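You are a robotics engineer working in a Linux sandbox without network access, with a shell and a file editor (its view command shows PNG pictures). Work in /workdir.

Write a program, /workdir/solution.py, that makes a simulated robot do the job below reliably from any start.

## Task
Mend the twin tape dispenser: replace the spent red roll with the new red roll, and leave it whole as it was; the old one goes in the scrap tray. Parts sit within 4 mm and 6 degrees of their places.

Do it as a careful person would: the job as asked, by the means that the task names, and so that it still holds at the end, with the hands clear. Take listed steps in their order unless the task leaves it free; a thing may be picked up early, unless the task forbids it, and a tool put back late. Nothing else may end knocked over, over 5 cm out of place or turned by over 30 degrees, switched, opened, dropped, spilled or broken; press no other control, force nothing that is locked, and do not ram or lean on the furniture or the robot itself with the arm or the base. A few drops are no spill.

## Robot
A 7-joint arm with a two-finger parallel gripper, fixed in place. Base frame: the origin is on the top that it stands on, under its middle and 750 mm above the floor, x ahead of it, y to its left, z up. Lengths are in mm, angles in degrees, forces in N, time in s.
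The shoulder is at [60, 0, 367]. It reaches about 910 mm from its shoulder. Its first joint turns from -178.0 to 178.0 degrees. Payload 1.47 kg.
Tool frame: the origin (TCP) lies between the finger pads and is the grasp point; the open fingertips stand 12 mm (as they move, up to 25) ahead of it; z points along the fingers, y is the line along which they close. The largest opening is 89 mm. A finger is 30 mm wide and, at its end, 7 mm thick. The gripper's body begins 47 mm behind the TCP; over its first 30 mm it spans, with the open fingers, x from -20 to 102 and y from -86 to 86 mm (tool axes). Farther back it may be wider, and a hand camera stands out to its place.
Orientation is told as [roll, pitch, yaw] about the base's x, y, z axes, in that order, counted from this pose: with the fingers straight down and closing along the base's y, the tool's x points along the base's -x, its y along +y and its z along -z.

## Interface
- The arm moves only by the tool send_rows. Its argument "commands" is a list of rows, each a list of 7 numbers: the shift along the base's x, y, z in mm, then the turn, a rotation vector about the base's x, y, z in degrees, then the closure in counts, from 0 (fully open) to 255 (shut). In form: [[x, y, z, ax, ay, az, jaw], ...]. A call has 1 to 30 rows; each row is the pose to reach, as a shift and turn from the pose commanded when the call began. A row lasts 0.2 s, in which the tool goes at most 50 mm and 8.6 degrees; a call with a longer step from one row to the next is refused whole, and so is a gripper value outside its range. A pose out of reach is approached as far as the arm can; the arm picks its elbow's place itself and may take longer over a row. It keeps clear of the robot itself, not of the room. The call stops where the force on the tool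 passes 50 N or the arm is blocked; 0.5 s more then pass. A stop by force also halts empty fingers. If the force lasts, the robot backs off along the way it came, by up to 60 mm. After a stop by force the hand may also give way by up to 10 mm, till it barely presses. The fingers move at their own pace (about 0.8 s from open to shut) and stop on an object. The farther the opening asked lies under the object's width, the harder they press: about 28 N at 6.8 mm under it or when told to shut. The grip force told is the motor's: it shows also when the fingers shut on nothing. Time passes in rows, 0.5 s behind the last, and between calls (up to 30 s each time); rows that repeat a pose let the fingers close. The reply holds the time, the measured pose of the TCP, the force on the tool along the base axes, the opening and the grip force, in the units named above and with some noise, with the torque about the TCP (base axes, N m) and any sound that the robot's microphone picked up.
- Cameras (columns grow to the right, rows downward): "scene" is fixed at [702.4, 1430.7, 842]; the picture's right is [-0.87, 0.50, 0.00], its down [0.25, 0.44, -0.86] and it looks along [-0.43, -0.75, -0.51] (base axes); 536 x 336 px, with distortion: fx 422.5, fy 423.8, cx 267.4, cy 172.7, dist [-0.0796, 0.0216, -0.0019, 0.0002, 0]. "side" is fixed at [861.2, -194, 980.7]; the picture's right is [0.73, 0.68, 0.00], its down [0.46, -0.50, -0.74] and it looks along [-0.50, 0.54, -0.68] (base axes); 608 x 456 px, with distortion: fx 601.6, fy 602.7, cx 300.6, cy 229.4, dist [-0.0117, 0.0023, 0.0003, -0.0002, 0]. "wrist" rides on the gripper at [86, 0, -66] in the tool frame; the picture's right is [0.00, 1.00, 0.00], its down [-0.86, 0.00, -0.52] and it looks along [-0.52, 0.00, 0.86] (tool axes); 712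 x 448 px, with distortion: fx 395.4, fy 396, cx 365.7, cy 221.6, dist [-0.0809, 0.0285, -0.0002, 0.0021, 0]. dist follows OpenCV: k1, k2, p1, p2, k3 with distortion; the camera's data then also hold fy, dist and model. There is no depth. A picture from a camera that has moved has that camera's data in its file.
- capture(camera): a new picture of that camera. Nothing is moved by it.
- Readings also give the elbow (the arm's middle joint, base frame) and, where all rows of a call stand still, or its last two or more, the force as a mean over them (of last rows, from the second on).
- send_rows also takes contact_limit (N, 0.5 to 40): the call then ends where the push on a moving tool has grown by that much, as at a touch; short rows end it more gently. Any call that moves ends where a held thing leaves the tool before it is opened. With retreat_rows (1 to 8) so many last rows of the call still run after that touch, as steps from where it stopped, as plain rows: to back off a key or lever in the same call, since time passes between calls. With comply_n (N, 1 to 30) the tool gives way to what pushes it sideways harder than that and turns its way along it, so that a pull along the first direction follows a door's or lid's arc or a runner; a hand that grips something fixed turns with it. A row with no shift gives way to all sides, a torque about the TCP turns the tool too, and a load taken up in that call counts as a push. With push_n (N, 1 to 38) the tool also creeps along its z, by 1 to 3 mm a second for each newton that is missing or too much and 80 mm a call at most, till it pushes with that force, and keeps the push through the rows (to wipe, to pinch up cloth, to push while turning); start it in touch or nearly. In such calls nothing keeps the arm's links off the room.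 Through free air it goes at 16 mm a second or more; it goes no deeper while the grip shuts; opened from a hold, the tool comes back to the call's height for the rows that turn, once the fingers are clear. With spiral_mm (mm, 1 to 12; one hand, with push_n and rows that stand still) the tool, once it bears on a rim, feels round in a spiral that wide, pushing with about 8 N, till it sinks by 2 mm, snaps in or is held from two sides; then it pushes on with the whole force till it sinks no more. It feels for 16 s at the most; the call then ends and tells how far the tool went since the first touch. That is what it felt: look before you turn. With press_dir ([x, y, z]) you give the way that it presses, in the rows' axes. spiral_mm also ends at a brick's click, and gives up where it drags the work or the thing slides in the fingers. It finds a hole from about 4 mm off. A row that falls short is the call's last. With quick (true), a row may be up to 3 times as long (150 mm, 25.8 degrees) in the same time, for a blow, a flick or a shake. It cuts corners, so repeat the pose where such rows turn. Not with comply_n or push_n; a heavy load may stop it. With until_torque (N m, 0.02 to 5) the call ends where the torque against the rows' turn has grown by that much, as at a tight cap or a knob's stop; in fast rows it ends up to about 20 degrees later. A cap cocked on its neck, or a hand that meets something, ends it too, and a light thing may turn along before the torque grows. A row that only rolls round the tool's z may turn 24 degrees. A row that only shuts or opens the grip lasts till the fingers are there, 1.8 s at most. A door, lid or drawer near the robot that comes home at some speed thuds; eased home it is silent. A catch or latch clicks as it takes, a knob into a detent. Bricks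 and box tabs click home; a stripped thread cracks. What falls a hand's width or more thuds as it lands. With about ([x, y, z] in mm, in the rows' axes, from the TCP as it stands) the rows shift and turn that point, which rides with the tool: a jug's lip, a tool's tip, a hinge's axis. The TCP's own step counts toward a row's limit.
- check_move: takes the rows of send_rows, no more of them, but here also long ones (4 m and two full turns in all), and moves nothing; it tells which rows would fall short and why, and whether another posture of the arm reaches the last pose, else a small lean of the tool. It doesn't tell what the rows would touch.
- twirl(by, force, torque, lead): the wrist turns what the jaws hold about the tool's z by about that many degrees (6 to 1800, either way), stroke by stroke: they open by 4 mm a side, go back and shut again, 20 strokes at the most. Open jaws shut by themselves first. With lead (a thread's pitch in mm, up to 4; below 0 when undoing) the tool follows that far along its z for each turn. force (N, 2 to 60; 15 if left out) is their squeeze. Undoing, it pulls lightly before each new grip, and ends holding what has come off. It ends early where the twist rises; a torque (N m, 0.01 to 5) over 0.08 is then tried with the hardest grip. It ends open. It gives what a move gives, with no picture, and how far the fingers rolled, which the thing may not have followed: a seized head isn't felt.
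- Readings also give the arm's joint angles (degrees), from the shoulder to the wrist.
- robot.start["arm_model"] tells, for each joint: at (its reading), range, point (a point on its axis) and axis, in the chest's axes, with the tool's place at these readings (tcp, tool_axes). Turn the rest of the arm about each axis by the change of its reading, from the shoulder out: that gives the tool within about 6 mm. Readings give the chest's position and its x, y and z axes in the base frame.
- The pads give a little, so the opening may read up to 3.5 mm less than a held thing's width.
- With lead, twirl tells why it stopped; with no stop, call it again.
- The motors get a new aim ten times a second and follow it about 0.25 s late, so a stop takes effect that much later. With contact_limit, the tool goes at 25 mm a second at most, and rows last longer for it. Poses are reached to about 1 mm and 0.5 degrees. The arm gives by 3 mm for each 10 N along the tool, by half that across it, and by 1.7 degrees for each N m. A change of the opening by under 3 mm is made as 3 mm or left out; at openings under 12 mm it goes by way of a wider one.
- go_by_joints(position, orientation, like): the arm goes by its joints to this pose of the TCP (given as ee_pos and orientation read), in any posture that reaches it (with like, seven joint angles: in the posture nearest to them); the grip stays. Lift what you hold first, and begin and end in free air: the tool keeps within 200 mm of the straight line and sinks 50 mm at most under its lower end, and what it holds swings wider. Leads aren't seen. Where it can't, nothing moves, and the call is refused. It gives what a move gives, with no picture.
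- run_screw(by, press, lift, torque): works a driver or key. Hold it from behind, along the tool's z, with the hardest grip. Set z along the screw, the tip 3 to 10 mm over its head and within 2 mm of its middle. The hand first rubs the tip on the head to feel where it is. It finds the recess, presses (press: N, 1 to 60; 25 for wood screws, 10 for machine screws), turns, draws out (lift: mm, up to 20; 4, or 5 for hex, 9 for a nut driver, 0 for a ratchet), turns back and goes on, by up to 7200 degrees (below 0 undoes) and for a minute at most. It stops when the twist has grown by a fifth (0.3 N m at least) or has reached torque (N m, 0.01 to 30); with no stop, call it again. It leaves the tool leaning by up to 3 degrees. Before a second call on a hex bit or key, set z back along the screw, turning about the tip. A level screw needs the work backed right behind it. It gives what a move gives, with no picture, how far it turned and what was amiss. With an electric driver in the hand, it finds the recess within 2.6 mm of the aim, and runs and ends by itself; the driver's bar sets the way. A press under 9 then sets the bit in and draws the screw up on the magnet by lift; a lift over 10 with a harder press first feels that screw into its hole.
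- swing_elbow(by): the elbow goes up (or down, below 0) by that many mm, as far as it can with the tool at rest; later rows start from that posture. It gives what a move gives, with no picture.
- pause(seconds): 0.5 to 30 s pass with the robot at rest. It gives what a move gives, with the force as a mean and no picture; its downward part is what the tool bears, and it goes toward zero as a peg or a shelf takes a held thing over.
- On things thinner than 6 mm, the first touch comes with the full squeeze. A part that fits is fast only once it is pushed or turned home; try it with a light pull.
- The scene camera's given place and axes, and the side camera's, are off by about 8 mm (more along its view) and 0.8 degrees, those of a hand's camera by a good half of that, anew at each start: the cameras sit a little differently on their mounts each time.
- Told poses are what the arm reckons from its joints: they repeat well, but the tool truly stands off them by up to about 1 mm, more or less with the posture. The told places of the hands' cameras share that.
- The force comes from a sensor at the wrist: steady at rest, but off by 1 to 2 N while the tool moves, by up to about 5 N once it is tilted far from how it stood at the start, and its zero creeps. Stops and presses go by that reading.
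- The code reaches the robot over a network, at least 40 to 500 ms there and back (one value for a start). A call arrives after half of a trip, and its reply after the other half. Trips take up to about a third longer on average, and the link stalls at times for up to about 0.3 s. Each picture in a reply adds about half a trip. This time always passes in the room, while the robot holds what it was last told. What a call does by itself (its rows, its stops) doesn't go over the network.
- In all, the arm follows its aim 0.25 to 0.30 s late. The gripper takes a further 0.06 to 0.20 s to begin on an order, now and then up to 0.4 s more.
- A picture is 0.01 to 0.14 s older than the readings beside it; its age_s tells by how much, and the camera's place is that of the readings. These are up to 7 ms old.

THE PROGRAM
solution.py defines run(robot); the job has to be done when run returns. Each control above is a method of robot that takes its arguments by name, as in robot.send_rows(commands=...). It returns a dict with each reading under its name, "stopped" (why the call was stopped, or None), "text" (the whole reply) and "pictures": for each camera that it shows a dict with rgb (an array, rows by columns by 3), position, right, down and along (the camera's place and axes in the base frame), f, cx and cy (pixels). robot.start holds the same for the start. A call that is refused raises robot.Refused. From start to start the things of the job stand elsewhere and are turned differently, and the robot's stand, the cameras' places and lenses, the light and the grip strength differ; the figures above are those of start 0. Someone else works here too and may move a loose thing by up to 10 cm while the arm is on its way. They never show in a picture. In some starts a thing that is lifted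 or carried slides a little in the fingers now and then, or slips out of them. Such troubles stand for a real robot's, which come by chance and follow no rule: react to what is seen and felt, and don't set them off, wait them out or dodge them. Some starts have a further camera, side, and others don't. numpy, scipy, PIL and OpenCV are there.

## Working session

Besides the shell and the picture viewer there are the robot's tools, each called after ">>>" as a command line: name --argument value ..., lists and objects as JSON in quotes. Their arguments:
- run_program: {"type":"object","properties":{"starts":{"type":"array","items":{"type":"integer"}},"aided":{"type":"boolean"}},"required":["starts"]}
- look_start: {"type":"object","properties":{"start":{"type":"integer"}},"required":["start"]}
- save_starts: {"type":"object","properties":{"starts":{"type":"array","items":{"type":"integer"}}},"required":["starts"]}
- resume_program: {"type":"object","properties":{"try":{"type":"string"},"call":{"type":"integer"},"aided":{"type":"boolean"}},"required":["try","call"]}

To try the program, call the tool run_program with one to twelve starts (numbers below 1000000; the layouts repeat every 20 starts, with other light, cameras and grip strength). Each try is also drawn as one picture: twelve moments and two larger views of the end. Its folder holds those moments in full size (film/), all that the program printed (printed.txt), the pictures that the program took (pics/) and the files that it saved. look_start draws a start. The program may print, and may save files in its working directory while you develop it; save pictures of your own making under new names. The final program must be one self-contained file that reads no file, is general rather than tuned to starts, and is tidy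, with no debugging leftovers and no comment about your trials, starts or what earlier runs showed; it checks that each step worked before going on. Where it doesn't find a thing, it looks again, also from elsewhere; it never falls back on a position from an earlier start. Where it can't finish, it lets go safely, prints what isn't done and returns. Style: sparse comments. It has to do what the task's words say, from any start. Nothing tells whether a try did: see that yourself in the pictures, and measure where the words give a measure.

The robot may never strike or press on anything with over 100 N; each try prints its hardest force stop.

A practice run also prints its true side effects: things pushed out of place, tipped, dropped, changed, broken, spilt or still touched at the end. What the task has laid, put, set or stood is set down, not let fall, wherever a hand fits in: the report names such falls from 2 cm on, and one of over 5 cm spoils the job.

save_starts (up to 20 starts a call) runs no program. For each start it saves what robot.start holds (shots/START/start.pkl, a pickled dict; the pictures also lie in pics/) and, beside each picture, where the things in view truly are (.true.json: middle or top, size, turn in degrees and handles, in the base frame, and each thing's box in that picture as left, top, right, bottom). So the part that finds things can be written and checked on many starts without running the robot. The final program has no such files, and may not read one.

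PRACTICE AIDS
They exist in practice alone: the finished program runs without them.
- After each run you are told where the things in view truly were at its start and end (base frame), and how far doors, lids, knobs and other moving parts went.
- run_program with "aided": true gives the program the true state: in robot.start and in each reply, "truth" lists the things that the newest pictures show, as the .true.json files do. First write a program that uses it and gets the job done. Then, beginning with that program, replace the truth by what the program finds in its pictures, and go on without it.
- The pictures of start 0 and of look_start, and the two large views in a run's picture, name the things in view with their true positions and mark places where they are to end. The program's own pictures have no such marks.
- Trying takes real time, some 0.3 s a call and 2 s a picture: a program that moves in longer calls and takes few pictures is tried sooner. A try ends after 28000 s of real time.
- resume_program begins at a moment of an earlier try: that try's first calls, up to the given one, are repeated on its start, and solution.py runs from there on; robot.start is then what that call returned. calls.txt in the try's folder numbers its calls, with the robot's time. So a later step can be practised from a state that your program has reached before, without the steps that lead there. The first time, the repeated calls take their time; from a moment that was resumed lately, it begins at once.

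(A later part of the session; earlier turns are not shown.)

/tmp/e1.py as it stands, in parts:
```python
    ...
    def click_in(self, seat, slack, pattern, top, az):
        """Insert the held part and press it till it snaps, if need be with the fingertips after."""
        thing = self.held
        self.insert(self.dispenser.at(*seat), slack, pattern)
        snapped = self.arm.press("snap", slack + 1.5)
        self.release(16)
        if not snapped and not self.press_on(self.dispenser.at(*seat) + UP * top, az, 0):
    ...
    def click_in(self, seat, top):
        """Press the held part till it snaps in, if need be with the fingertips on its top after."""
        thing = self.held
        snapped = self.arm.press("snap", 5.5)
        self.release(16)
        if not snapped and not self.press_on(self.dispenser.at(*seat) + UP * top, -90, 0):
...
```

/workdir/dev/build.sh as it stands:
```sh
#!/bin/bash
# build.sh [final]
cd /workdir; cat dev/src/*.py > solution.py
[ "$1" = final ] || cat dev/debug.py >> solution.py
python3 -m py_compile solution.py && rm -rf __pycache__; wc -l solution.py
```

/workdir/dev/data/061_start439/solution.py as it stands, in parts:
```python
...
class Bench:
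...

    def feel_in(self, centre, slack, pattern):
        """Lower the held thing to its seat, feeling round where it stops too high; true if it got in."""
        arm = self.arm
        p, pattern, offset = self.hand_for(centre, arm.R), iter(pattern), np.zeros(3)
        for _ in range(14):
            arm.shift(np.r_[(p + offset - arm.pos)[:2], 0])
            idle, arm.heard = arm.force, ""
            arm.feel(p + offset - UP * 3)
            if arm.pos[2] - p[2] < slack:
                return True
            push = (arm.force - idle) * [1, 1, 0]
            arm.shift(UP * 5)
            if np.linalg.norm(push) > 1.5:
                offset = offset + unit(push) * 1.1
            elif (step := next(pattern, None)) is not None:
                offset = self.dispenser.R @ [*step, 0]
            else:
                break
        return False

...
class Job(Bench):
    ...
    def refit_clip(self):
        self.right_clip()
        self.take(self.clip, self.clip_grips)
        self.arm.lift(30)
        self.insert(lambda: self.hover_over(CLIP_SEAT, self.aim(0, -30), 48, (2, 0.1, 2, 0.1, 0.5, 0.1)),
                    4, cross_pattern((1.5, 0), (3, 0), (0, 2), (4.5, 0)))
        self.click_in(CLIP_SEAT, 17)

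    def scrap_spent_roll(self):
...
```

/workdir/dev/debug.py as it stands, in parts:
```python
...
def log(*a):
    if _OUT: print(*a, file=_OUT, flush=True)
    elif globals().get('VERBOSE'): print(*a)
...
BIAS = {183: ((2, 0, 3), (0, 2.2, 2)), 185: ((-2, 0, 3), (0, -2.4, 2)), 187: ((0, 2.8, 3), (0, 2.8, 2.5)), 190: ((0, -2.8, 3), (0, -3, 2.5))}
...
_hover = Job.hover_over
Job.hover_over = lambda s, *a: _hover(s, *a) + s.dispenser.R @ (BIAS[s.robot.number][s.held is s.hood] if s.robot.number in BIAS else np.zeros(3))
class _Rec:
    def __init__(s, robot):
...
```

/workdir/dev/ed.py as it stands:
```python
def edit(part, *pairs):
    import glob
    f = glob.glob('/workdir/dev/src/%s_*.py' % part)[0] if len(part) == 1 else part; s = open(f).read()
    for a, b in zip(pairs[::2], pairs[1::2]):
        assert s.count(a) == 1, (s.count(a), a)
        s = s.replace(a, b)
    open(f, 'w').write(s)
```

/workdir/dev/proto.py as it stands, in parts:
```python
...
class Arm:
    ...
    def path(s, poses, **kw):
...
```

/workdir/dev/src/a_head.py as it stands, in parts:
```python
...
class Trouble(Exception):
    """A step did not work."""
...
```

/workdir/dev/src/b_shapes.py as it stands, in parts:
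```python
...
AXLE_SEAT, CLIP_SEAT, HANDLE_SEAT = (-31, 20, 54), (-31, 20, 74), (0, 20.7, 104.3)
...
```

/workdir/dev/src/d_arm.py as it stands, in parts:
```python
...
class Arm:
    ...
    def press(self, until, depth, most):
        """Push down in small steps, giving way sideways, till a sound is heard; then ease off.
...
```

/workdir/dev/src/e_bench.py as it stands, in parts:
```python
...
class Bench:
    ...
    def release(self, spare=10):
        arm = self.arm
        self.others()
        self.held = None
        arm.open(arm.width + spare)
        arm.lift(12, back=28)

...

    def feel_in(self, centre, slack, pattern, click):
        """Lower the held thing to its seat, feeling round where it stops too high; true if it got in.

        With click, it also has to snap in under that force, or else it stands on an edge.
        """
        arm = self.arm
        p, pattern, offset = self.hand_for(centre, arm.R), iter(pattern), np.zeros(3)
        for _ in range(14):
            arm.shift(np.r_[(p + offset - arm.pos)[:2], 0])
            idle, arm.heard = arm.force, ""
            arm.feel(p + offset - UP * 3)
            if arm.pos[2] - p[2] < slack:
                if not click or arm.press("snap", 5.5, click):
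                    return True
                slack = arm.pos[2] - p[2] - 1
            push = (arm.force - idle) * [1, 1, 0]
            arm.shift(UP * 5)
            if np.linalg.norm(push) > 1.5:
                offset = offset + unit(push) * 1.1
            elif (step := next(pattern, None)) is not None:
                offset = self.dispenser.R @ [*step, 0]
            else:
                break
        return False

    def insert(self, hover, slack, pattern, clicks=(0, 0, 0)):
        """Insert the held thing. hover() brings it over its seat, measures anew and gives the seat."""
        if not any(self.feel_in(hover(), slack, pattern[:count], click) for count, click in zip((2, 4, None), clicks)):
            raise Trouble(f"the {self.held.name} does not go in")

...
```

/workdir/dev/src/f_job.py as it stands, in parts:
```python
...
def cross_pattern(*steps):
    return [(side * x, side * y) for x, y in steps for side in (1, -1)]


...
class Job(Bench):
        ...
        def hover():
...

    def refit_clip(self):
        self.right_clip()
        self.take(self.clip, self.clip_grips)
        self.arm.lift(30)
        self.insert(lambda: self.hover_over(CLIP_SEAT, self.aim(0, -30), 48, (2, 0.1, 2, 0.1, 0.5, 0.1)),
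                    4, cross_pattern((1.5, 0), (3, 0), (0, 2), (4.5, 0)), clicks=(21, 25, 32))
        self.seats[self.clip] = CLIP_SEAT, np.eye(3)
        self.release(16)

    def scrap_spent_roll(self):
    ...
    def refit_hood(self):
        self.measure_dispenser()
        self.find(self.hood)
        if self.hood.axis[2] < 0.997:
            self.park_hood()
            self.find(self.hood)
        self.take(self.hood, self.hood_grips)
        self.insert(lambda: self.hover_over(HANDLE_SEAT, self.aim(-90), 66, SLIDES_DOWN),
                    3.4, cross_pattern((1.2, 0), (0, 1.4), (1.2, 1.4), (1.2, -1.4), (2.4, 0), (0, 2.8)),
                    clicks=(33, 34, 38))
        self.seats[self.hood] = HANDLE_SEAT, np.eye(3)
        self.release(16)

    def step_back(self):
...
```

```bash
cd /workdir && cat > /tmp/e.py <<'EOF'
import sys; sys.path.insert(0, '/workdir/dev')
from ed import edit
edit('e',
'''    def feel_in(self, centre, slack, pattern, click):
        """Lower the held thing to its seat, feeling round where it stops too high; true if it got in.

        With click, it also has to snap in under that force, or else it stands on an edge.
        """
''', '''    def feel_in(self, centre, slack, pattern):
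        """Lower the held thing to its seat, feeling round where it stops too high; true if it got in."""
''',
'''                if not click or arm.press("snap", 5.5, click):
                    return True
                slack = arm.pos[2] - p[2] - 1
''', '''                return True
''',
'''    def insert(self, hover, slack, pattern, clicks=(0, 0, 0)):
        """Insert the held thing. hover() brings it over its seat, measures anew and gives the seat."""
        if not any(self.feel_in(hover(), slack, pattern[:count], click) for count, click in zip((2, 4, None), clicks)):
''', '''    def insert(self, hover, slacks, pattern):
        """Insert the held thing, in up to three rounds, till it stands less than a slack over its seat.

        hover() brings it over its seat, measures anew and gives the seat.
        """
        rounds = zip(np.broadcast_to(slacks, 3), (2, 4, None))
        if not any(self.feel_in(hover(), slack, pattern[:count]) for slack, count in rounds):
''')
edit('f',
'''    def refit_clip(self):
''', '''    def click_in(self, seat, force):
        if not self.arm.press("snap", 5.5, force):
            raise Trouble(f"the {self.held.name} does not click in")
        self.seats[self.held] = seat, np.eye(3)
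        self.release(16)

    def refit_clip(self):
''',
'''(4.5, 0)), clicks=(21, 25, 32))
        self.seats[self.clip] = CLIP_SEAT, np.eye(3)
        self.release(16)
''', '''(4.5, 0)))
        self.click_in(CLIP_SEAT, 27)
''',
'''                    3.4, cross_pattern((1.2, 0), (0, 1.4), (1.2, 1.4), (1.2, -1.4), (2.4, 0), (0, 2.8)),
                    clicks=(33, 34, 38))
        self.seats[self.hood] = HANDLE_SEAT, np.eye(3)
        self.release(16)
''', '''                    (2.3, 2.6, 3.5), cross_pattern((1.2, 0), (0, 1.4), (1.2, 1.4), (1.2, -1.4), (2.4, 0), (0, 2.8)))
        self.click_in(HANDLE_SEAT, 37)
''')
edit('/workdir/dev/debug.py',
'''Job.hover_over = lambda s, *a: _hover(s, *a) + s.dispenser.R @ (BIAS[s.robot.number][s.held is s.hood] if s.robot.number in BIAS else np.zeros(3))
''', '''_BIASED = set()
def _hover2(s, *a):
    r = _hover(s, *a)
    if s.robot.number in BIAS and s.held.name not in _BIASED:
        _BIASED.add(s.held.name); log('!! BIAS'); r = r + s.dispenser.R @ BIAS[s.robot.number][s.held is s.hood]
    return r
Job.hover_over = _hover2
''')
EOF
python3 /tmp/e.py && dev/build.sh && awk 'length>120{print FILENAME": "FNR}' dev/src/*.py
```

```text
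1684 solution.py
049 (280-290,295 aided): 11/12; 281 FAIL new roll nudged to base (94,222) next to robot stand: no room
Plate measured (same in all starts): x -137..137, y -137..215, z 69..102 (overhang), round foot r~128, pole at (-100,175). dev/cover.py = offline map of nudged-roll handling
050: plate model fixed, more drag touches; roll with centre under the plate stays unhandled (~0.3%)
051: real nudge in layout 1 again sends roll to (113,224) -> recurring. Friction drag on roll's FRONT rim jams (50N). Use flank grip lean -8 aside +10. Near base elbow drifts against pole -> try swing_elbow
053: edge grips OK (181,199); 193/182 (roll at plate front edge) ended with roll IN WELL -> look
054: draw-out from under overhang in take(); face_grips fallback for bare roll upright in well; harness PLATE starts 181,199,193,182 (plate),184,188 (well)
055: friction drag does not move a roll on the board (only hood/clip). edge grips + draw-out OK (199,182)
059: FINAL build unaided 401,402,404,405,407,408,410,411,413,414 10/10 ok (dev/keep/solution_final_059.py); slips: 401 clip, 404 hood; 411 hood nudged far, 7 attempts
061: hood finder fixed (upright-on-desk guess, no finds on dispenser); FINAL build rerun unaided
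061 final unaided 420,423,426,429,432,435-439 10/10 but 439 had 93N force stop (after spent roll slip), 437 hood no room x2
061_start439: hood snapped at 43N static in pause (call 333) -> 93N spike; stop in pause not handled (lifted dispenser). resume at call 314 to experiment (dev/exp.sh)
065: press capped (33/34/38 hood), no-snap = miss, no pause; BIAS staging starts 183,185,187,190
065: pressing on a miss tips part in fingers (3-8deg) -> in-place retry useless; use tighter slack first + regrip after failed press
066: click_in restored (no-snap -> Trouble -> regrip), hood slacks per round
```

>>> run_program --starts '[183,185,187,190]' --aided true

```text
start 183: the program ran to its end; ended at 292 s after 190 calls; force stops 0; side effects: none; picture: runs/066_start183/film.png
truly, at the start (base frame, mm): ribbed spool middle [441.0, -230.0, 54.0], turned -30.0 degrees; ribbed spool middle [379.0, -230.0, 54.0], turned -27.0 degrees; green roll middle [441.0, -230.0, 54.0], turned -30.0 degrees; spool clip middle [441.0, -230.0, 74.0], turned 0.0 degrees; red roll middle [296.0, -156.0, 20.0], turned 178.0 degrees; spool clip middle [379.0, -230.0, 74.0], turned 0.0 degrees; dust hood middle [410.0, -229.0, 77.0], turned 0.0 degrees; spent red roll middle [379.0, -230.0, 54.0], turned -27.0 degrees; scrap tray top [572.0, -240.0, 14.0], turned 0.0 degrees; twin tape dispenser middle [410.0, -250.0, 37.0], turned 0.0 degrees; tape work board middle [430.0, -230.0, 5.0], turned 0.0 degrees; scrap tray middle [572.0, -240.0, 24.0], turned 0.0 degrees; full tape roll middle [393.0, 17.0, 6.0], turned 0.0 degrees; tape dispenser leaflet middle [692.0, -9.0, 133.0], turned 2.0 degrees; tape spool middle [224.0, -52.0, 33.0], turned 28.0 degrees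; nearly used-up tape roll middle [221.0, -52.0, 33.0], turned 16.0 degrees
truly, at the end (base frame, mm): ribbed spool middle [442.0, -230.0, 54.0], turned 88.0 degrees; ribbed spool middle [381.0, -230.0, 54.0], turned 89.0 degrees; green roll middle [442.0, -230.0, 54.0], turned 88.0 degrees; spool clip middle [442.0, -230.0, 74.0], turned 0.0 degrees; red roll middle [297.0, -156.0, 20.0], turned 178.0 degrees; spool clip middle [380.0, -230.0, 74.0], turned 0.0 degrees; dust hood middle [411.0, -229.0, 77.0], turned 0.0 degrees; spent red roll middle [381.0, -230.0, 54.0], turned 89.0 degrees; scrap tray top [573.0, -240.0, 14.0], turned 0.0 degrees; twin tape dispenser middle [411.0, -250.0, 37.0], turned 0.0 degrees; tape work board middle [431.0, -230.0, 5.0], turned 0.0 degrees; scrap tray middle [573.0, -240.0, 24.0], turned 0.0 degrees; tape spool middle [224.0, -52.0, 33.0], turned 28.0 degrees; nearly used-up tape roll middle [221.0, -52.0, 33.0], turned 16.0 degrees; tape dispenser middle [224.0, -66.0, 22.0], turned 1.0 degrees; full tape roll middle [393.0, 17.0, 6.0], turned 0.0 degrees
truly, parts that move: top pedestal drawer slides from 0 (shut) to 405 (open) mm: 0 at the start, 0 to 0 on the way, 0 at the end; cable hatch flap turns from 0 (shut) to 100 (open) degrees: 37 at the start, 37 to 37 on the way, 37 at the end
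refit_clip: the clip does not click in
The new red roll is in, clip and hood are back on, and the spent roll is in the tray.

start 185: the program ran to its end; ended at 305 s after 208 calls; force stops 0; side effects: none; picture: runs/066_start185/film.png
truly, at the start (base frame, mm): green roll middle [180.0, 391.0, 54.0], turned 64.0 degrees; spool clip middle [180.0, 391.0, 74.0], turned 90.0 degrees; red roll middle [260.0, 212.0, 20.0], turned -135.0 degrees; spool clip middle [180.0, 329.0, 74.0], turned 90.0 degrees; dust hood middle [179.0, 360.0, 77.0], turned 90.0 degrees; spent red roll middle [180.0, 329.0, 54.0], turned 67.0 degrees; scrap tray top [190.0, 522.0, 14.0], turned 90.0 degrees
truly, at the end (base frame, mm): ribbed spool middle [179.0, 391.0, 54.0], turned 179.0 degrees; ribbed spool middle [180.0, 329.0, 54.0], turned 180.0 degrees; green roll middle [179.0, 391.0, 54.0], turned 179.0 degrees; spool clip middle [179.0, 391.0, 74.0], turned 91.0 degrees; red roll middle [260.0, 213.0, 20.0], turned -135.0 degrees; spool clip middle [180.0, 329.0, 74.0], turned 90.0 degrees; dust hood middle [179.0, 360.0, 77.0], turned 91.0 degrees; spent red roll middle [180.0, 329.0, 54.0], turned 180.0 degrees; scrap tray top [190.0, 523.0, 14.0], turned 90.0 degrees; twin tape dispenser middle [200.0, 360.0, 37.0], turned 91.0 degrees; tape work board middle [180.0, 381.0, 5.0], turned 90.0 degrees; scrap tray middle [190.0, 523.0, 24.0], turned 90.0 degrees; tape dispenser middle [16.0, 174.0, 22.0], turned 91.0 degrees; full tape roll middle [-67.0, 343.0, 6.0], turned 90.0 degrees; tape dispenser leaflet middle [-52.0, 637.0, 133.0], turned 90.0 degrees
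truly, parts that move: top pedestal drawer slides from 0 (shut) to 405 (open) mm: 0 at the start, 0 to 0 on the way, 0 at the end; cable hatch flap turns from 0 (shut) to 100 (open) degrees: 37 at the start, 37 to 37 on the way, 37 at the end
refit_clip: the clip does not click in
refit_hood: the hood does not click in
The new red roll is in, clip and hood are back on, and the spent roll is in the tray.

start 187: the program ran to its end; ended at 240 s after 145 calls; force stops 0; side effects: none; picture: runs/066_start187/film.png
truly, at the start (base frame, mm): ribbed spool middle [180.0, 391.0, 54.0], turned 64.0 degrees; ribbed spool middle [180.0, 329.0, 54.0], turned 67.0 degrees; green roll middle [180.0, 391.0, 54.0], turned 64.0 degrees; spool clip middle [180.0, 391.0, 74.0], turned 90.0 degrees; red roll middle [260.0, 216.0, 20.0], turned 72.0 degrees; spool clip middle [180.0, 329.0, 74.0], turned 90.0 degrees; dust hood middle [179.0, 360.0, 77.0], turned 90.0 degrees; spent red roll middle [180.0, 329.0, 54.0], turned 67.0 degrees; scrap tray top [190.0, 522.0, 14.0], turned 90.0 degrees; twin tape dispenser middle [200.0, 360.0, 37.0], turned 90.0 degrees; tape work board middle [180.0, 380.0, 5.0], turned 90.0 degrees; scrap tray middle [190.0, 522.0, 24.0], turned 90.0 degrees
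truly, at the end (base frame, mm): ribbed spool middle [179.0, 391.0, 54.0], turned 178.0 degrees; ribbed spool middle [180.0, 329.0, 54.0], turned 179.0 degrees; green roll middle [179.0, 391.0, 54.0], turned 178.0 degrees; spool clip middle [179.0, 391.0, 74.0], turned 90.0 degrees; red roll middle [260.0, 216.0, 20.0], turned 72.0 degrees; spool clip middle [180.0, 329.0, 74.0], turned 90.0 degrees; dust hood middle [179.0, 360.0, 77.0], turned 90.0 degrees; spent red roll middle [180.0, 329.0, 54.0], turned 179.0 degrees; scrap tray top [190.0, 522.0, 14.0], turned 90.0 degrees; twin tape dispenser middle [200.0, 360.0, 37.0], turned 90.0 degrees; tape work board middle [180.0, 380.0, 5.0], turned 90.0 degrees; scrap tray middle [190.0, 522.0, 24.0], turned 90.0 degrees; tape dispenser middle [16.0, 174.0, 22.0], turned 91.0 degrees; full tape roll middle [-67.0, 343.0, 6.0], turned 90.0 degrees; tape dispenser leaflet middle [-87.0, 620.0, 133.0], turned 89.0 degrees
truly, parts that move: top pedestal drawer slides from 0 (shut) to 405 (open) mm: 0 at the start, 0 to 0 on the way, 0 at the end; cable hatch flap turns from 0 (shut) to 100 (open) degrees: 37 at the start, 37 to 37 on the way, 37 at the end
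The new red roll is in, clip and hood are back on, and the spent roll is in the tray.

start 190: the program ran to its end; ended at 235 s after 145 calls; force stops 0; side effects: none; picture: runs/066_start190/film.png
truly, at the start (base frame, mm): ribbed spool middle [180.0, 441.0, 54.0], turned 65.0 degrees; ribbed spool middle [180.0, 379.0, 54.0], turned 66.0 degrees; green roll middle [180.0, 441.0, 54.0], turned 65.0 degrees; spool clip middle [180.0, 441.0, 74.0], turned 90.0 degrees; red roll middle [82.0, 345.0, 18.0], turned 80.0 degrees; spool clip middle [180.0, 379.0, 74.0], turned 90.0 degrees; dust hood middle [179.0, 410.0, 77.0], turned 90.0 degrees; spent red roll middle [180.0, 379.0, 54.0], turned 66.0 degrees; scrap tray top [190.0, 572.0, 14.0], turned 90.0 degrees; full tape roll middle [-67.0, 393.0, 6.0], turned 90.0 degrees; tape spool middle [1.0, 224.0, 33.0], turned 118.0 degrees; nearly used-up tape roll middle [1.0, 221.0, 33.0], turned 106.0 degrees; tape dispenser leaflet middle [-94.0, 648.0, 133.0], turned 91.0 degrees; tape dispenser middle [16.0, 224.0, 22.0], turned 91.0 degrees; adapter lead middle [-273.0, 488.0, -36.0]; cable hatch flap middle [-297.0, 600.0, 27.0], turned to 37.0 degrees (shut 0.0, open 100.0)
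truly, at the end (base frame, mm): ribbed spool middle [179.0, 440.0, 54.0], turned -180.0 degrees; ribbed spool middle [180.0, 378.0, 54.0], turned -180.0 degrees; green roll middle [179.0, 440.0, 54.0], turned -180.0 degrees; spool clip middle [179.0, 440.0, 74.0], turned 91.0 degrees; red roll middle [82.0, 345.0, 18.0], turned 80.0 degrees; spool clip middle [180.0, 378.0, 74.0], turned 91.0 degrees; dust hood middle [178.0, 409.0, 77.0], turned 91.0 degrees; spent red roll middle [180.0, 378.0, 54.0], turned -180.0 degrees; scrap tray top [190.0, 572.0, 14.0], turned 90.0 degrees; twin tape dispenser middle [199.0, 409.0, 37.0], turned 91.0 degrees; tape work board middle [180.0, 430.0, 5.0], turned 90.0 degrees; scrap tray middle [190.0, 572.0, 24.0], turned 90.0 degrees; tape spool middle [1.0, 224.0, 33.0], turned 118.0 degrees; nearly used-up tape roll middle [1.0, 221.0, 33.0], turned 106.0 degrees; tape dispenser middle [16.0, 224.0, 22.0], turned 91.0 degrees; full tape roll middle [-67.0, 393.0, 6.0], turned 90.0 degrees
truly, parts that move: cable hatch flap turns from 0 (shut) to 100 (open) degrees: 37 at the start, 37 to 37 on the way, 37 at the end; top pedestal drawer slides from 0 (shut) to 405 (open) mm: 0 at the start, 0 to 0 on the way, 0 at the end
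The new red roll is in, clip and hood are back on, and the spent roll is in the tray.
```

```bash
cd /workdir && python3 dev/sum.py 066 | cut -c1-190; grep -h "press \|snap" runs/066*/out.txt | sed 's/  */ /g' | cut -c1-140
```

```text
== 066_start183
  refit_cli !! BIAS
  refit_cli  103 151.7 press False clip at [-30.5 19. 74. ] rise 90
  refit_cli !! TROUBLE 103 151.7 the clip does not click in ['refit_clip', 'click_in']
  refit_hoo !! BIAS
  refit_hoo  164 251.3 feel True short [-0.7 -0.3 6.6] f [-1. 0.3 0.1]
  refit_hoo  167 255.4 feel True short [0.3 0.1 6.2] f [-0.2 0.4 0.6]
  refit_hoo  178 273.3 feel True short [ 0. -0.3 5.1] f [-2. 0.4 0.7]
== 066_start185
  survey_be  22 25.4 spot False 0.00/1
  survey_be  24 28.5 spot True 0.89/1 new roll at [-153.1 -63.9 9.6] rise 90 err [ -5.2 -3.6 -10.4] tilt 0
  refit_cli !! BIAS
  refit_cli  99 136.6 press False clip at [-31.2 20. 74.7] rise 90
  refit_cli !! TROUBLE 99 136.6 the clip does not click in ['refit_clip', 'click_in']
  refit_hoo !! BIAS
  refit_hoo  171 248.8 press False hood at [ 0.6 21.3 106.8] rise 90
  refit_hoo !! TROUBLE 171 248.8 the hood does not click in ['refit_hood', 'click_in']
== 066_start187
  survey_be  23 32.8 spot False 0.00/1
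  refit_cli !! BIAS
  refit_hoo !! BIAS
  refit_hoo  121 199.1 feel True short [-0.2 -0.6 5.9] f [-0.2 -0.8 -0.1]
  refit_hoo  124 203.1 feel True short [0.6 0.6 5.7] f [-0.3 0.5 1. ]
== 066_start190
  survey_be  21 28.1 spot True 0.90/1 new roll at [-65.4 118.7 17.1] rise -72 err [-0.4 0.7 -0.9] tilt 19
  survey_be  25 32.6 spot True 0.91/2 new roll at [-64.8 117.6 17.7] rise -71 err [ 0.1 -0.4 -0.3] tilt 19
  refit_cli !! BIAS
  refit_hoo !! BIAS
  refit_hoo  124 202.2 feel True short [ 0.4 -0.2 5.3] f [ 0.3 -0.6 0.2]
  refit_hoo  127 205.9 feel True short [0.1 0.5 5.4] f [ 0.5 -0.2 0.6]
 103 151.7 press False clip at [-30.5 19. 74. ] rise 90
 139 213.4 ['heard: snap'] [-3.8, 1.9, 13.3]
 140 214.3 press True clip at [-30.4 19.5 73.3] rise 90
 186 287.1 ['heard: snap'] [-7.6, 2.6, 23.3]
 187 288.0 press True hood at [ 0.3 20.2 104.5] rise 90
 99 136.6 press False clip at [-31.2 20. 74.7] rise 90
 133 194.4 ['heard: snap'] [-1.1, -1.6, 6.9]
 134 195.2 press True clip at [-31.6 19.8 73.9] rise 90
 171 248.8 press False hood at [ 0.6 21.3 106.8] rise 90
 204 300.1 ['heard: snap'] [-1.1, -7.0, 26.5]
 205 300.9 press True hood at [ 1. 20.5 104.1] rise 90
 96 158.2 ['heard: snap'] [3.0, -1.8, 8.3]
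 97 159.2 press True clip at [-30.7 19.6 73.8] rise 90
 141 234.1 ['heard: snap'] [-2.3, -6.3, 30.0]
 142 235.1 press True hood at [ 0.2 20.2 104.7] rise 90
 97 157.5 ['heard: snap'] [-2.4, -3.3, 10.0]
 98 158.4 press True clip at [-30.5 19.6 74. ] rise 90
 141 229.9 ['heard: snap'] [-1.8, -5.7, 18.6]
 142 230.8 press True hood at [ 0.2 20.6 103.8] rise 90
```

```bash
cd /workdir && cat dev/src/c_vision.py
```

```text
# ---------------------------------------------------------------- vision

# Hue range and least saturation. Red takes in orange, because the rolls mirror the tray.
HUES = {RED: (-25, 31, 0.38), ORANGE: (13, 36, 0.42), YELLOW: (36, 62, 0.45),
        GREEN: (95, 175, 0.33), BLUE: (210, 250, 0.3)}


def white_of(rgb):
    """The colour of the brightest large surface, which is the desk."""
    pixels = cv2.blur(rgb, (5, 5))[::4, ::4].reshape(-1, 3).astype(float)
    level = pixels.min(axis=1)
    lo, hi = np.percentile(level, [80, 96])
    return np.median(pixels[(level >= lo) & (level <= hi)], axis=0)


class View:
    """A picture with its colour masks, its camera and the parts of the robot that block the view."""

    def __init__(self, picture, white=None, mount=None, blinds=()):
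        own = white_of(picture["rgb"])
        white = own if white is None else white * own.min() / white.min()
        self.rgb = cv2.GaussianBlur((picture["rgb"] / white).astype(np.float32), (0, 0), 0.7)
        hue, saturation, value = cv2.split(cv2.cvtColor(self.rgb, cv2.COLOR_RGB2HSV))
        hue = np.where(hue > 300, hue - 360, hue)
        self.masks = np.zeros((UNKNOWN + 1,) + hue.shape, np.uint8)
        for colour, (lo, hi, least) in HUES.items():
            self.masks[colour] = (hue >= lo) & (hue < hi) & (saturation > least) & (saturation * value > 0.06)
        mirrors_tray = (hue > 30) & (hue < 65) & (value < 0.26)
        self.masks[BLACK] = (value < 0.52) & (saturation * value < 0.085) | mirrors_tray
        self.masks[YELLOW] &= value > 0.22
        self.size = np.array(hue.shape[::-1])
        self.focal = np.array([picture["f"], picture.get("fy", picture["f"])])
        self.centre = np.array([picture["cx"], picture["cy"]])
        self.dist = np.array(picture.get("dist", np.zeros(5)), float)
        self.told = np.array(picture["position"]), np.array([picture[k] for k in ("right", "down", "along")]).T
        self.mount = np.zeros(6) if mount is None else mount
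        self.blinds = list(blinds)

    def camera(self, mount=None):
        mount = self.mount if mount is None else mount
        origin, axes = self.told
        return origin + axes @ mount[:3], axes @ turn(mount[3:])

    def project(self, points, mount=None):
        origin, axes = self.camera(mount)
        q = (np.atleast_2d(points) - origin) @ axes
        x, y = np.clip(q[:, :2] / np.maximum(q[:, 2:], 1e-3), -2, 2).T
        k1, k2, p1, p2, k3 = self.dist
        r = x * x + y * y
        g = 1 + r * (k1 + r * (k2 + r * k3))
        bent = np.c_[x * g + 2 * p1 * x * y + p2 * (r + 2 * x * x), y * g + 2 * p2 * x * y + p1 * (r + 2 * y * y)]
        return np.where(r[:, None] < 2.5, bent * self.focal + self.centre, -1e3)

    def rays(self, pixels):
        flat = cv2.undistortPoints(((pixels - self.centre) / self.focal).reshape(-1, 1, 2), np.eye(3), self.dist)
        return unit(np.c_[flat[:, 0], np.ones(len(flat))]) @ self.camera()[1].T

    def inside(self, pixels, margin=0):
        return ((pixels >= margin) & (pixels <= self.size - 1 - margin)).all(axis=-1)

    def has(self, colour, pixels):
        u, v = np.moveaxis(np.clip(np.rint(pixels), 0, self.size - 1).astype(int), -1, 0)
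        return self.masks[colour, v, u].astype(np.float32)

    def contour(self, thing, others):
        """Visible points of a thing where its colour changes, with the colours behind and ahead."""
        origin = self.camera()[0]
        pieces = [outline(s, (origin - thing.p) @ thing.R) for s in thing.shape if s.sharp]
        local, along = (np.vstack(part) for part in zip(*pieces))
        points = local @ thing.R.T + thing.p
        pixels = self.project(points)
        normal = unit(self.project(points + along @ thing.R.T * 0.2) - pixels) @ [[0, 1], [-1, 0]]
        scene = [thing] + list(others) + self.blinds
        side = {k: cast(scene, origin, self.rays(pixels + normal * k))[1] for k in (-3.5, -0.3, 0.3, 3.5)}
        seen = cast(scene, origin, unit(points - origin))[0] > np.linalg.norm(points - origin, axis=1) - 1
        keep = seen & self.inside(pixels, 6) & (side[-0.3] != side[0.3])
        keep &= (side[-3.5] == side[-0.3]) & (side[3.5] == side[0.3])
        keep &= (side[-0.3] != UNKNOWN) & (side[0.3] != UNKNOWN)
        return local[keep], pixels[keep], normal[keep], side[-0.3][keep], side[0.3][keep]

    def edges(self, thing, others, shift):
        """Match a thing's contour to the picture, after sliding it by up to shift pixels."""
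        local, pixels, normal, behind, ahead = self.contour(thing, others)

        def contrast(at):
            n, a, b = normal[:, None], behind[:, None], ahead[:, None]
            return sum(self.has(a, at - n * k) - self.has(a, at + n * k)
                       + self.has(b, at + n * k) - self.has(b, at - n * k) for k in (1, 2, 3)) / 3

        if len(local) == 0:
            return local, pixels, normal, 0
        if shift:
            offsets = np.mgrid[-shift:shift + 1:2, -shift:shift + 1:2].reshape(2, -1).T
            merit = np.minimum(contrast(pixels[:, None] + offsets), 1).mean(axis=0)
            pixels = pixels + offsets[np.argmax(merit - 0.05 * np.hypot(*offsets.T) / shift)]
        steps = np.arange(-6, 7)
        merit = contrast(pixels[:, None] + normal[:, None] * steps[:, None])
        best = np.argmax(merit - 0.02 * np.abs(steps), axis=1)
        found = merit[np.arange(len(best)), best] > 0.6
        pixels = pixels + normal * steps[best, None]
        steps = np.arange(-3.5, 3.6, 0.5)
        line = (pixels[:, None] + normal[:, None] * steps[:, None]).astype(np.float32)
        profile = cv2.remap(self.rgb, line, None, cv2.INTER_LINEAR, borderMode=cv2.BORDER_REPLICATE)
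        slope = np.einsum("nsc,nc->ns", np.diff(profile, axis=1), profile[:, -1] - profile[:, 0])
        slope = np.maximum(slope - 0.3 * slope.max(axis=1, keepdims=True), 0) + 1e-12
        pixels = pixels + normal * (slope @ (steps[1:] - 0.25) / slope.sum(axis=1))[:, None]
        return local[found], pixels[found], normal[found], len(found)


def fit(thing, views, others, play, shift=0, axes=None, calibrate=False):
    """Fit a thing's edges to pictures; gives the thing and the share of its edges that match.

    play holds how far it may shift along and turn about the axes. With calibrate, the mount that
    the views share is fitted too.
    """
    axes = np.eye(3) if axes is None else axes
    mount = views[0].mount
    scale = np.r_[play, [4, 4, 8, 0.5, 0.5, 0.5] if calibrate else []]
    x = np.r_[np.zeros(6), mount / scale[6:] if calibrate else []]

    def placed(x):
        step = x * scale
        return thing.moved(thing.p + axes @ step[:3], turn(axes @ step[3:6]) @ thing.R)

    def misses(x):
        t, m = placed(x), (x * scale)[6:] if calibrate else None
        return np.concatenate([((view.project(local @ t.R.T + t.p, m) - pixels) * normal).sum(axis=1)
                               for view, (local, pixels, normal, _) in zip(views, matches)])

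    for k, softness in enumerate((3, 2, 1, 0.7, 0.7)):
        matches = [view.edges(placed(x), others, shift if k < 2 else 0) for view in views]
        for _ in range(3):
            weight = 0.35 / np.sqrt(1 + (misses(x) / softness) ** 2) if k or _ else 0.2
            x = least_squares(lambda x: np.r_[misses(x) * weight, x], x, method="lm", max_nfev=60).x
        if calibrate:
            mount[:] = (x * scale)[6:]
    return placed(x), (np.abs(misses(x)) < 1.5).sum() / max(25, sum(m[3] for m in matches))


def coverage(thing, views, others, P, R):
    """For many poses of a thing: how many rays show its colours, and how many should but do not."""
    colours = np.array([s.colour for s in thing.shape] + [PLAIN])
    middle = P.mean(axis=0)
    grid = np.mgrid[-1:1:31j, -1:1:31j].reshape(2, -1).T
    grid = grid[np.hypot(*grid.T) <= 1]
    hits, misses = np.zeros(len(P)), np.zeros(len(P))
    for view in views:
        origin = view.camera()[0]
        sight = unit(middle - origin)
        radius = thing.radius + np.percentile(np.linalg.norm(np.cross(P - middle, sight), axis=1), 90)
        pixels = view.project(middle) + grid * 1.15 * radius * view.focal / np.linalg.norm(middle - origin)
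        pixels = pixels[view.inside(pixels)]
        if len(pixels) == 0:
            continue
        rays = view.rays(pixels)
        limit, backdrop = cast(list(others) + view.blinds, origin, rays)
        o = np.einsum("ni,nij->jn", origin - P, R)[:, :, None].astype(np.float32)
        depth, index = pierce(thing.shape, o, (rays @ R).transpose(2, 0, 1).astype(np.float32))
        for colour in set(colours) - {PLAIN}:
            drawn = (colours[index] == colour) & (depth < limit + 2) & (backdrop != UNKNOWN)
            seen = view.has(colour, pixels) > 0
            alike = (backdrop == colour) | (backdrop == ORANGE) & (colour == RED)
            hits += (drawn & seen & ~alike).sum(axis=1) * radius ** 2
            misses += (drawn & ~seen).sum(axis=1) * radius ** 2
    return hits, misses


def likeness(thing, views, others):
    """The share of a thing's expected area that shows its colours."""
    hits, misses = coverage(thing, views, others, thing.p[None], thing.R[None])
    return hits[0] / max(hits[0] + misses[0], 20 * thing.radius ** 2)


def match(thing, views, others, play, shift=0, axes=None):
    """Fit a thing; gives it and a merit from 0 to 1 that takes in both its edges and its area."""
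    found, share = fit(thing, views, others, play, shift, axes)
    return found, share * likeness(found, views, others)


def search(thing, views, others, places, turns, spread):
    """The pose that covers the thing's colours best, bred from the given places and turns."""
    random = np.random.default_rng(0)
    P, R = np.repeat(places, len(turns), axis=0), np.tile(turns, (len(places), 1, 1))
    for scale in np.geomspace(1, 0.12, 8):
        hits, misses = coverage(thing, views, others, P, R)
        best = np.argsort(misses - hits)[:10]
        noise = random.normal(size=(200, 6)) * spread * scale
        noise[::20] = 0
        P = np.repeat(P[best], 200 // len(best), axis=0) + noise[:, :3]
        R = turn(noise[:, 3:]) @ np.repeat(R[best], 200 // len(best), axis=0)
    return thing.moved(P[0], R[0])


def patches(thing, view, others):
    """Rays to the patches of a thing's colour that nothing known accounts for."""
    colour = thing.shape[0].colour
    mask = view.masks[colour] > (view.masks[ORANGE] if colour == RED else 0)
    pixels = np.argwhere(mask[::2, ::2])[:, ::-1] * 2.0
    if len(pixels) == 0:
        return []
    origin = view.camera()[0]
    known = cast(list(others) + view.blinds, origin, view.rays(pixels))[1]
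    loose = np.zeros(mask[::2, ::2].shape, np.uint8)
    loose[mask[::2, ::2]] = (known != colour) & (known != UNKNOWN)
    loose = cv2.morphologyEx(loose, cv2.MORPH_OPEN, np.ones((2, 2), np.uint8))
    _, _, stats, middles = cv2.connectedComponentsWithStats(loose)
    found = []
    for area, ray in zip(stats[1:, cv2.CC_STAT_AREA], view.rays(middles * 2)[1:]):
        if ray[2] < -0.3:
            reach = (origin[2] - 20) / -ray[2]
            if 0.15 < area * (2 * reach / view.focal[0] / thing.radius) ** 2 < 6:
                found.append(ray)
    return found


def survey(views):
    """Rough place and yaw of the dispenser, from its blue body and the yellow tray beside it."""
    grid = np.mgrid[-300:900:10, -800:900:10].transpose(1, 2, 0)

    def spots(colour, z, width):
        best = np.zeros(grid.shape[:2], np.float32)
        for view in views:
            pixels = view.project(np.insert(grid, 2, z, axis=2).reshape(-1, 3)).reshape(grid.shape)
            mask = view.has(colour, pixels) * view.inside(pixels)
            near, far = (cv2.blur(mask, (k * width, k * width)) for k in (1, 3))
            best = np.maximum(best, cv2.GaussianBlur(near - 1.5 * far, (0, 0), 1.5))
        return best

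    blue, yellow = spots(BLUE, 40, 15), spots(YELLOW, 24, 11)
    best = 0.0, None, None
    for yaw in range(0, 360, 3):
        step = np.rint(turn(UP * yaw) @ TRAY_PLACE / 10).astype(int)
        pair = blue * np.roll(yellow, -step[:2], axis=(0, 1))
        i, j = np.unravel_index(pair.argmax(), pair.shape)
        if pair[i, j] > best[0]:
            best = pair[i, j], np.r_[grid[i, j], 0.0], yaw
    return best
```

```bash
cd /workdir && cat > /tmp/e.py <<'EOF'
import sys; sys.path.insert(0, '/workdir/dev')
from ed import edit
edit('d',
'''    def press(self, until, depth, most):
        """Push down in small steps, giving way sideways, till a sound is heard; then ease off.

        A part that gives way lands with about twice the push, so the push is kept to most newtons.
        """
''', '''    def press(self, until, depth, force):
        """Push down, giving way sideways, till a sound is heard or depth or force is reached; then ease off."""
''',
'''spare = most - self.force[2]''', '''spare = force - self.force[2]''')
EOF
python3 /tmp/e.py && dev/build.sh final && awk 'length>120{print FILENAME": "FNR}' solution.py; grep -n "#" solution.py | cut -c1-140; grep -n "open(\|truth\|pickle" solution.py | grep -v "arm.open\|self.open\|def open"; python3 -m pyflakes solution.py 2>/dev/null; cp -r dev/src dev/keep/src_067; cp solution.py dev/keep/solution_final_067.py
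```

```text
1532 solution.py
67:# ---------------------------------------------------------------- shapes
128:# Places in the bench frame.
255:# ---------------------------------------------------------------- vision
257:# Hue range and least saturation. Red takes in orange, because the rolls mirror the tray.
494:# ---------------------------------------------------------------- arm
687:# ---------------------------------------------------------------- finding, taking and putting
837:        if view.camera()[1][2, 2] > -0.7:  # a grazing view is too vague to correct by
1143:# ---------------------------------------------------------------- the job
```

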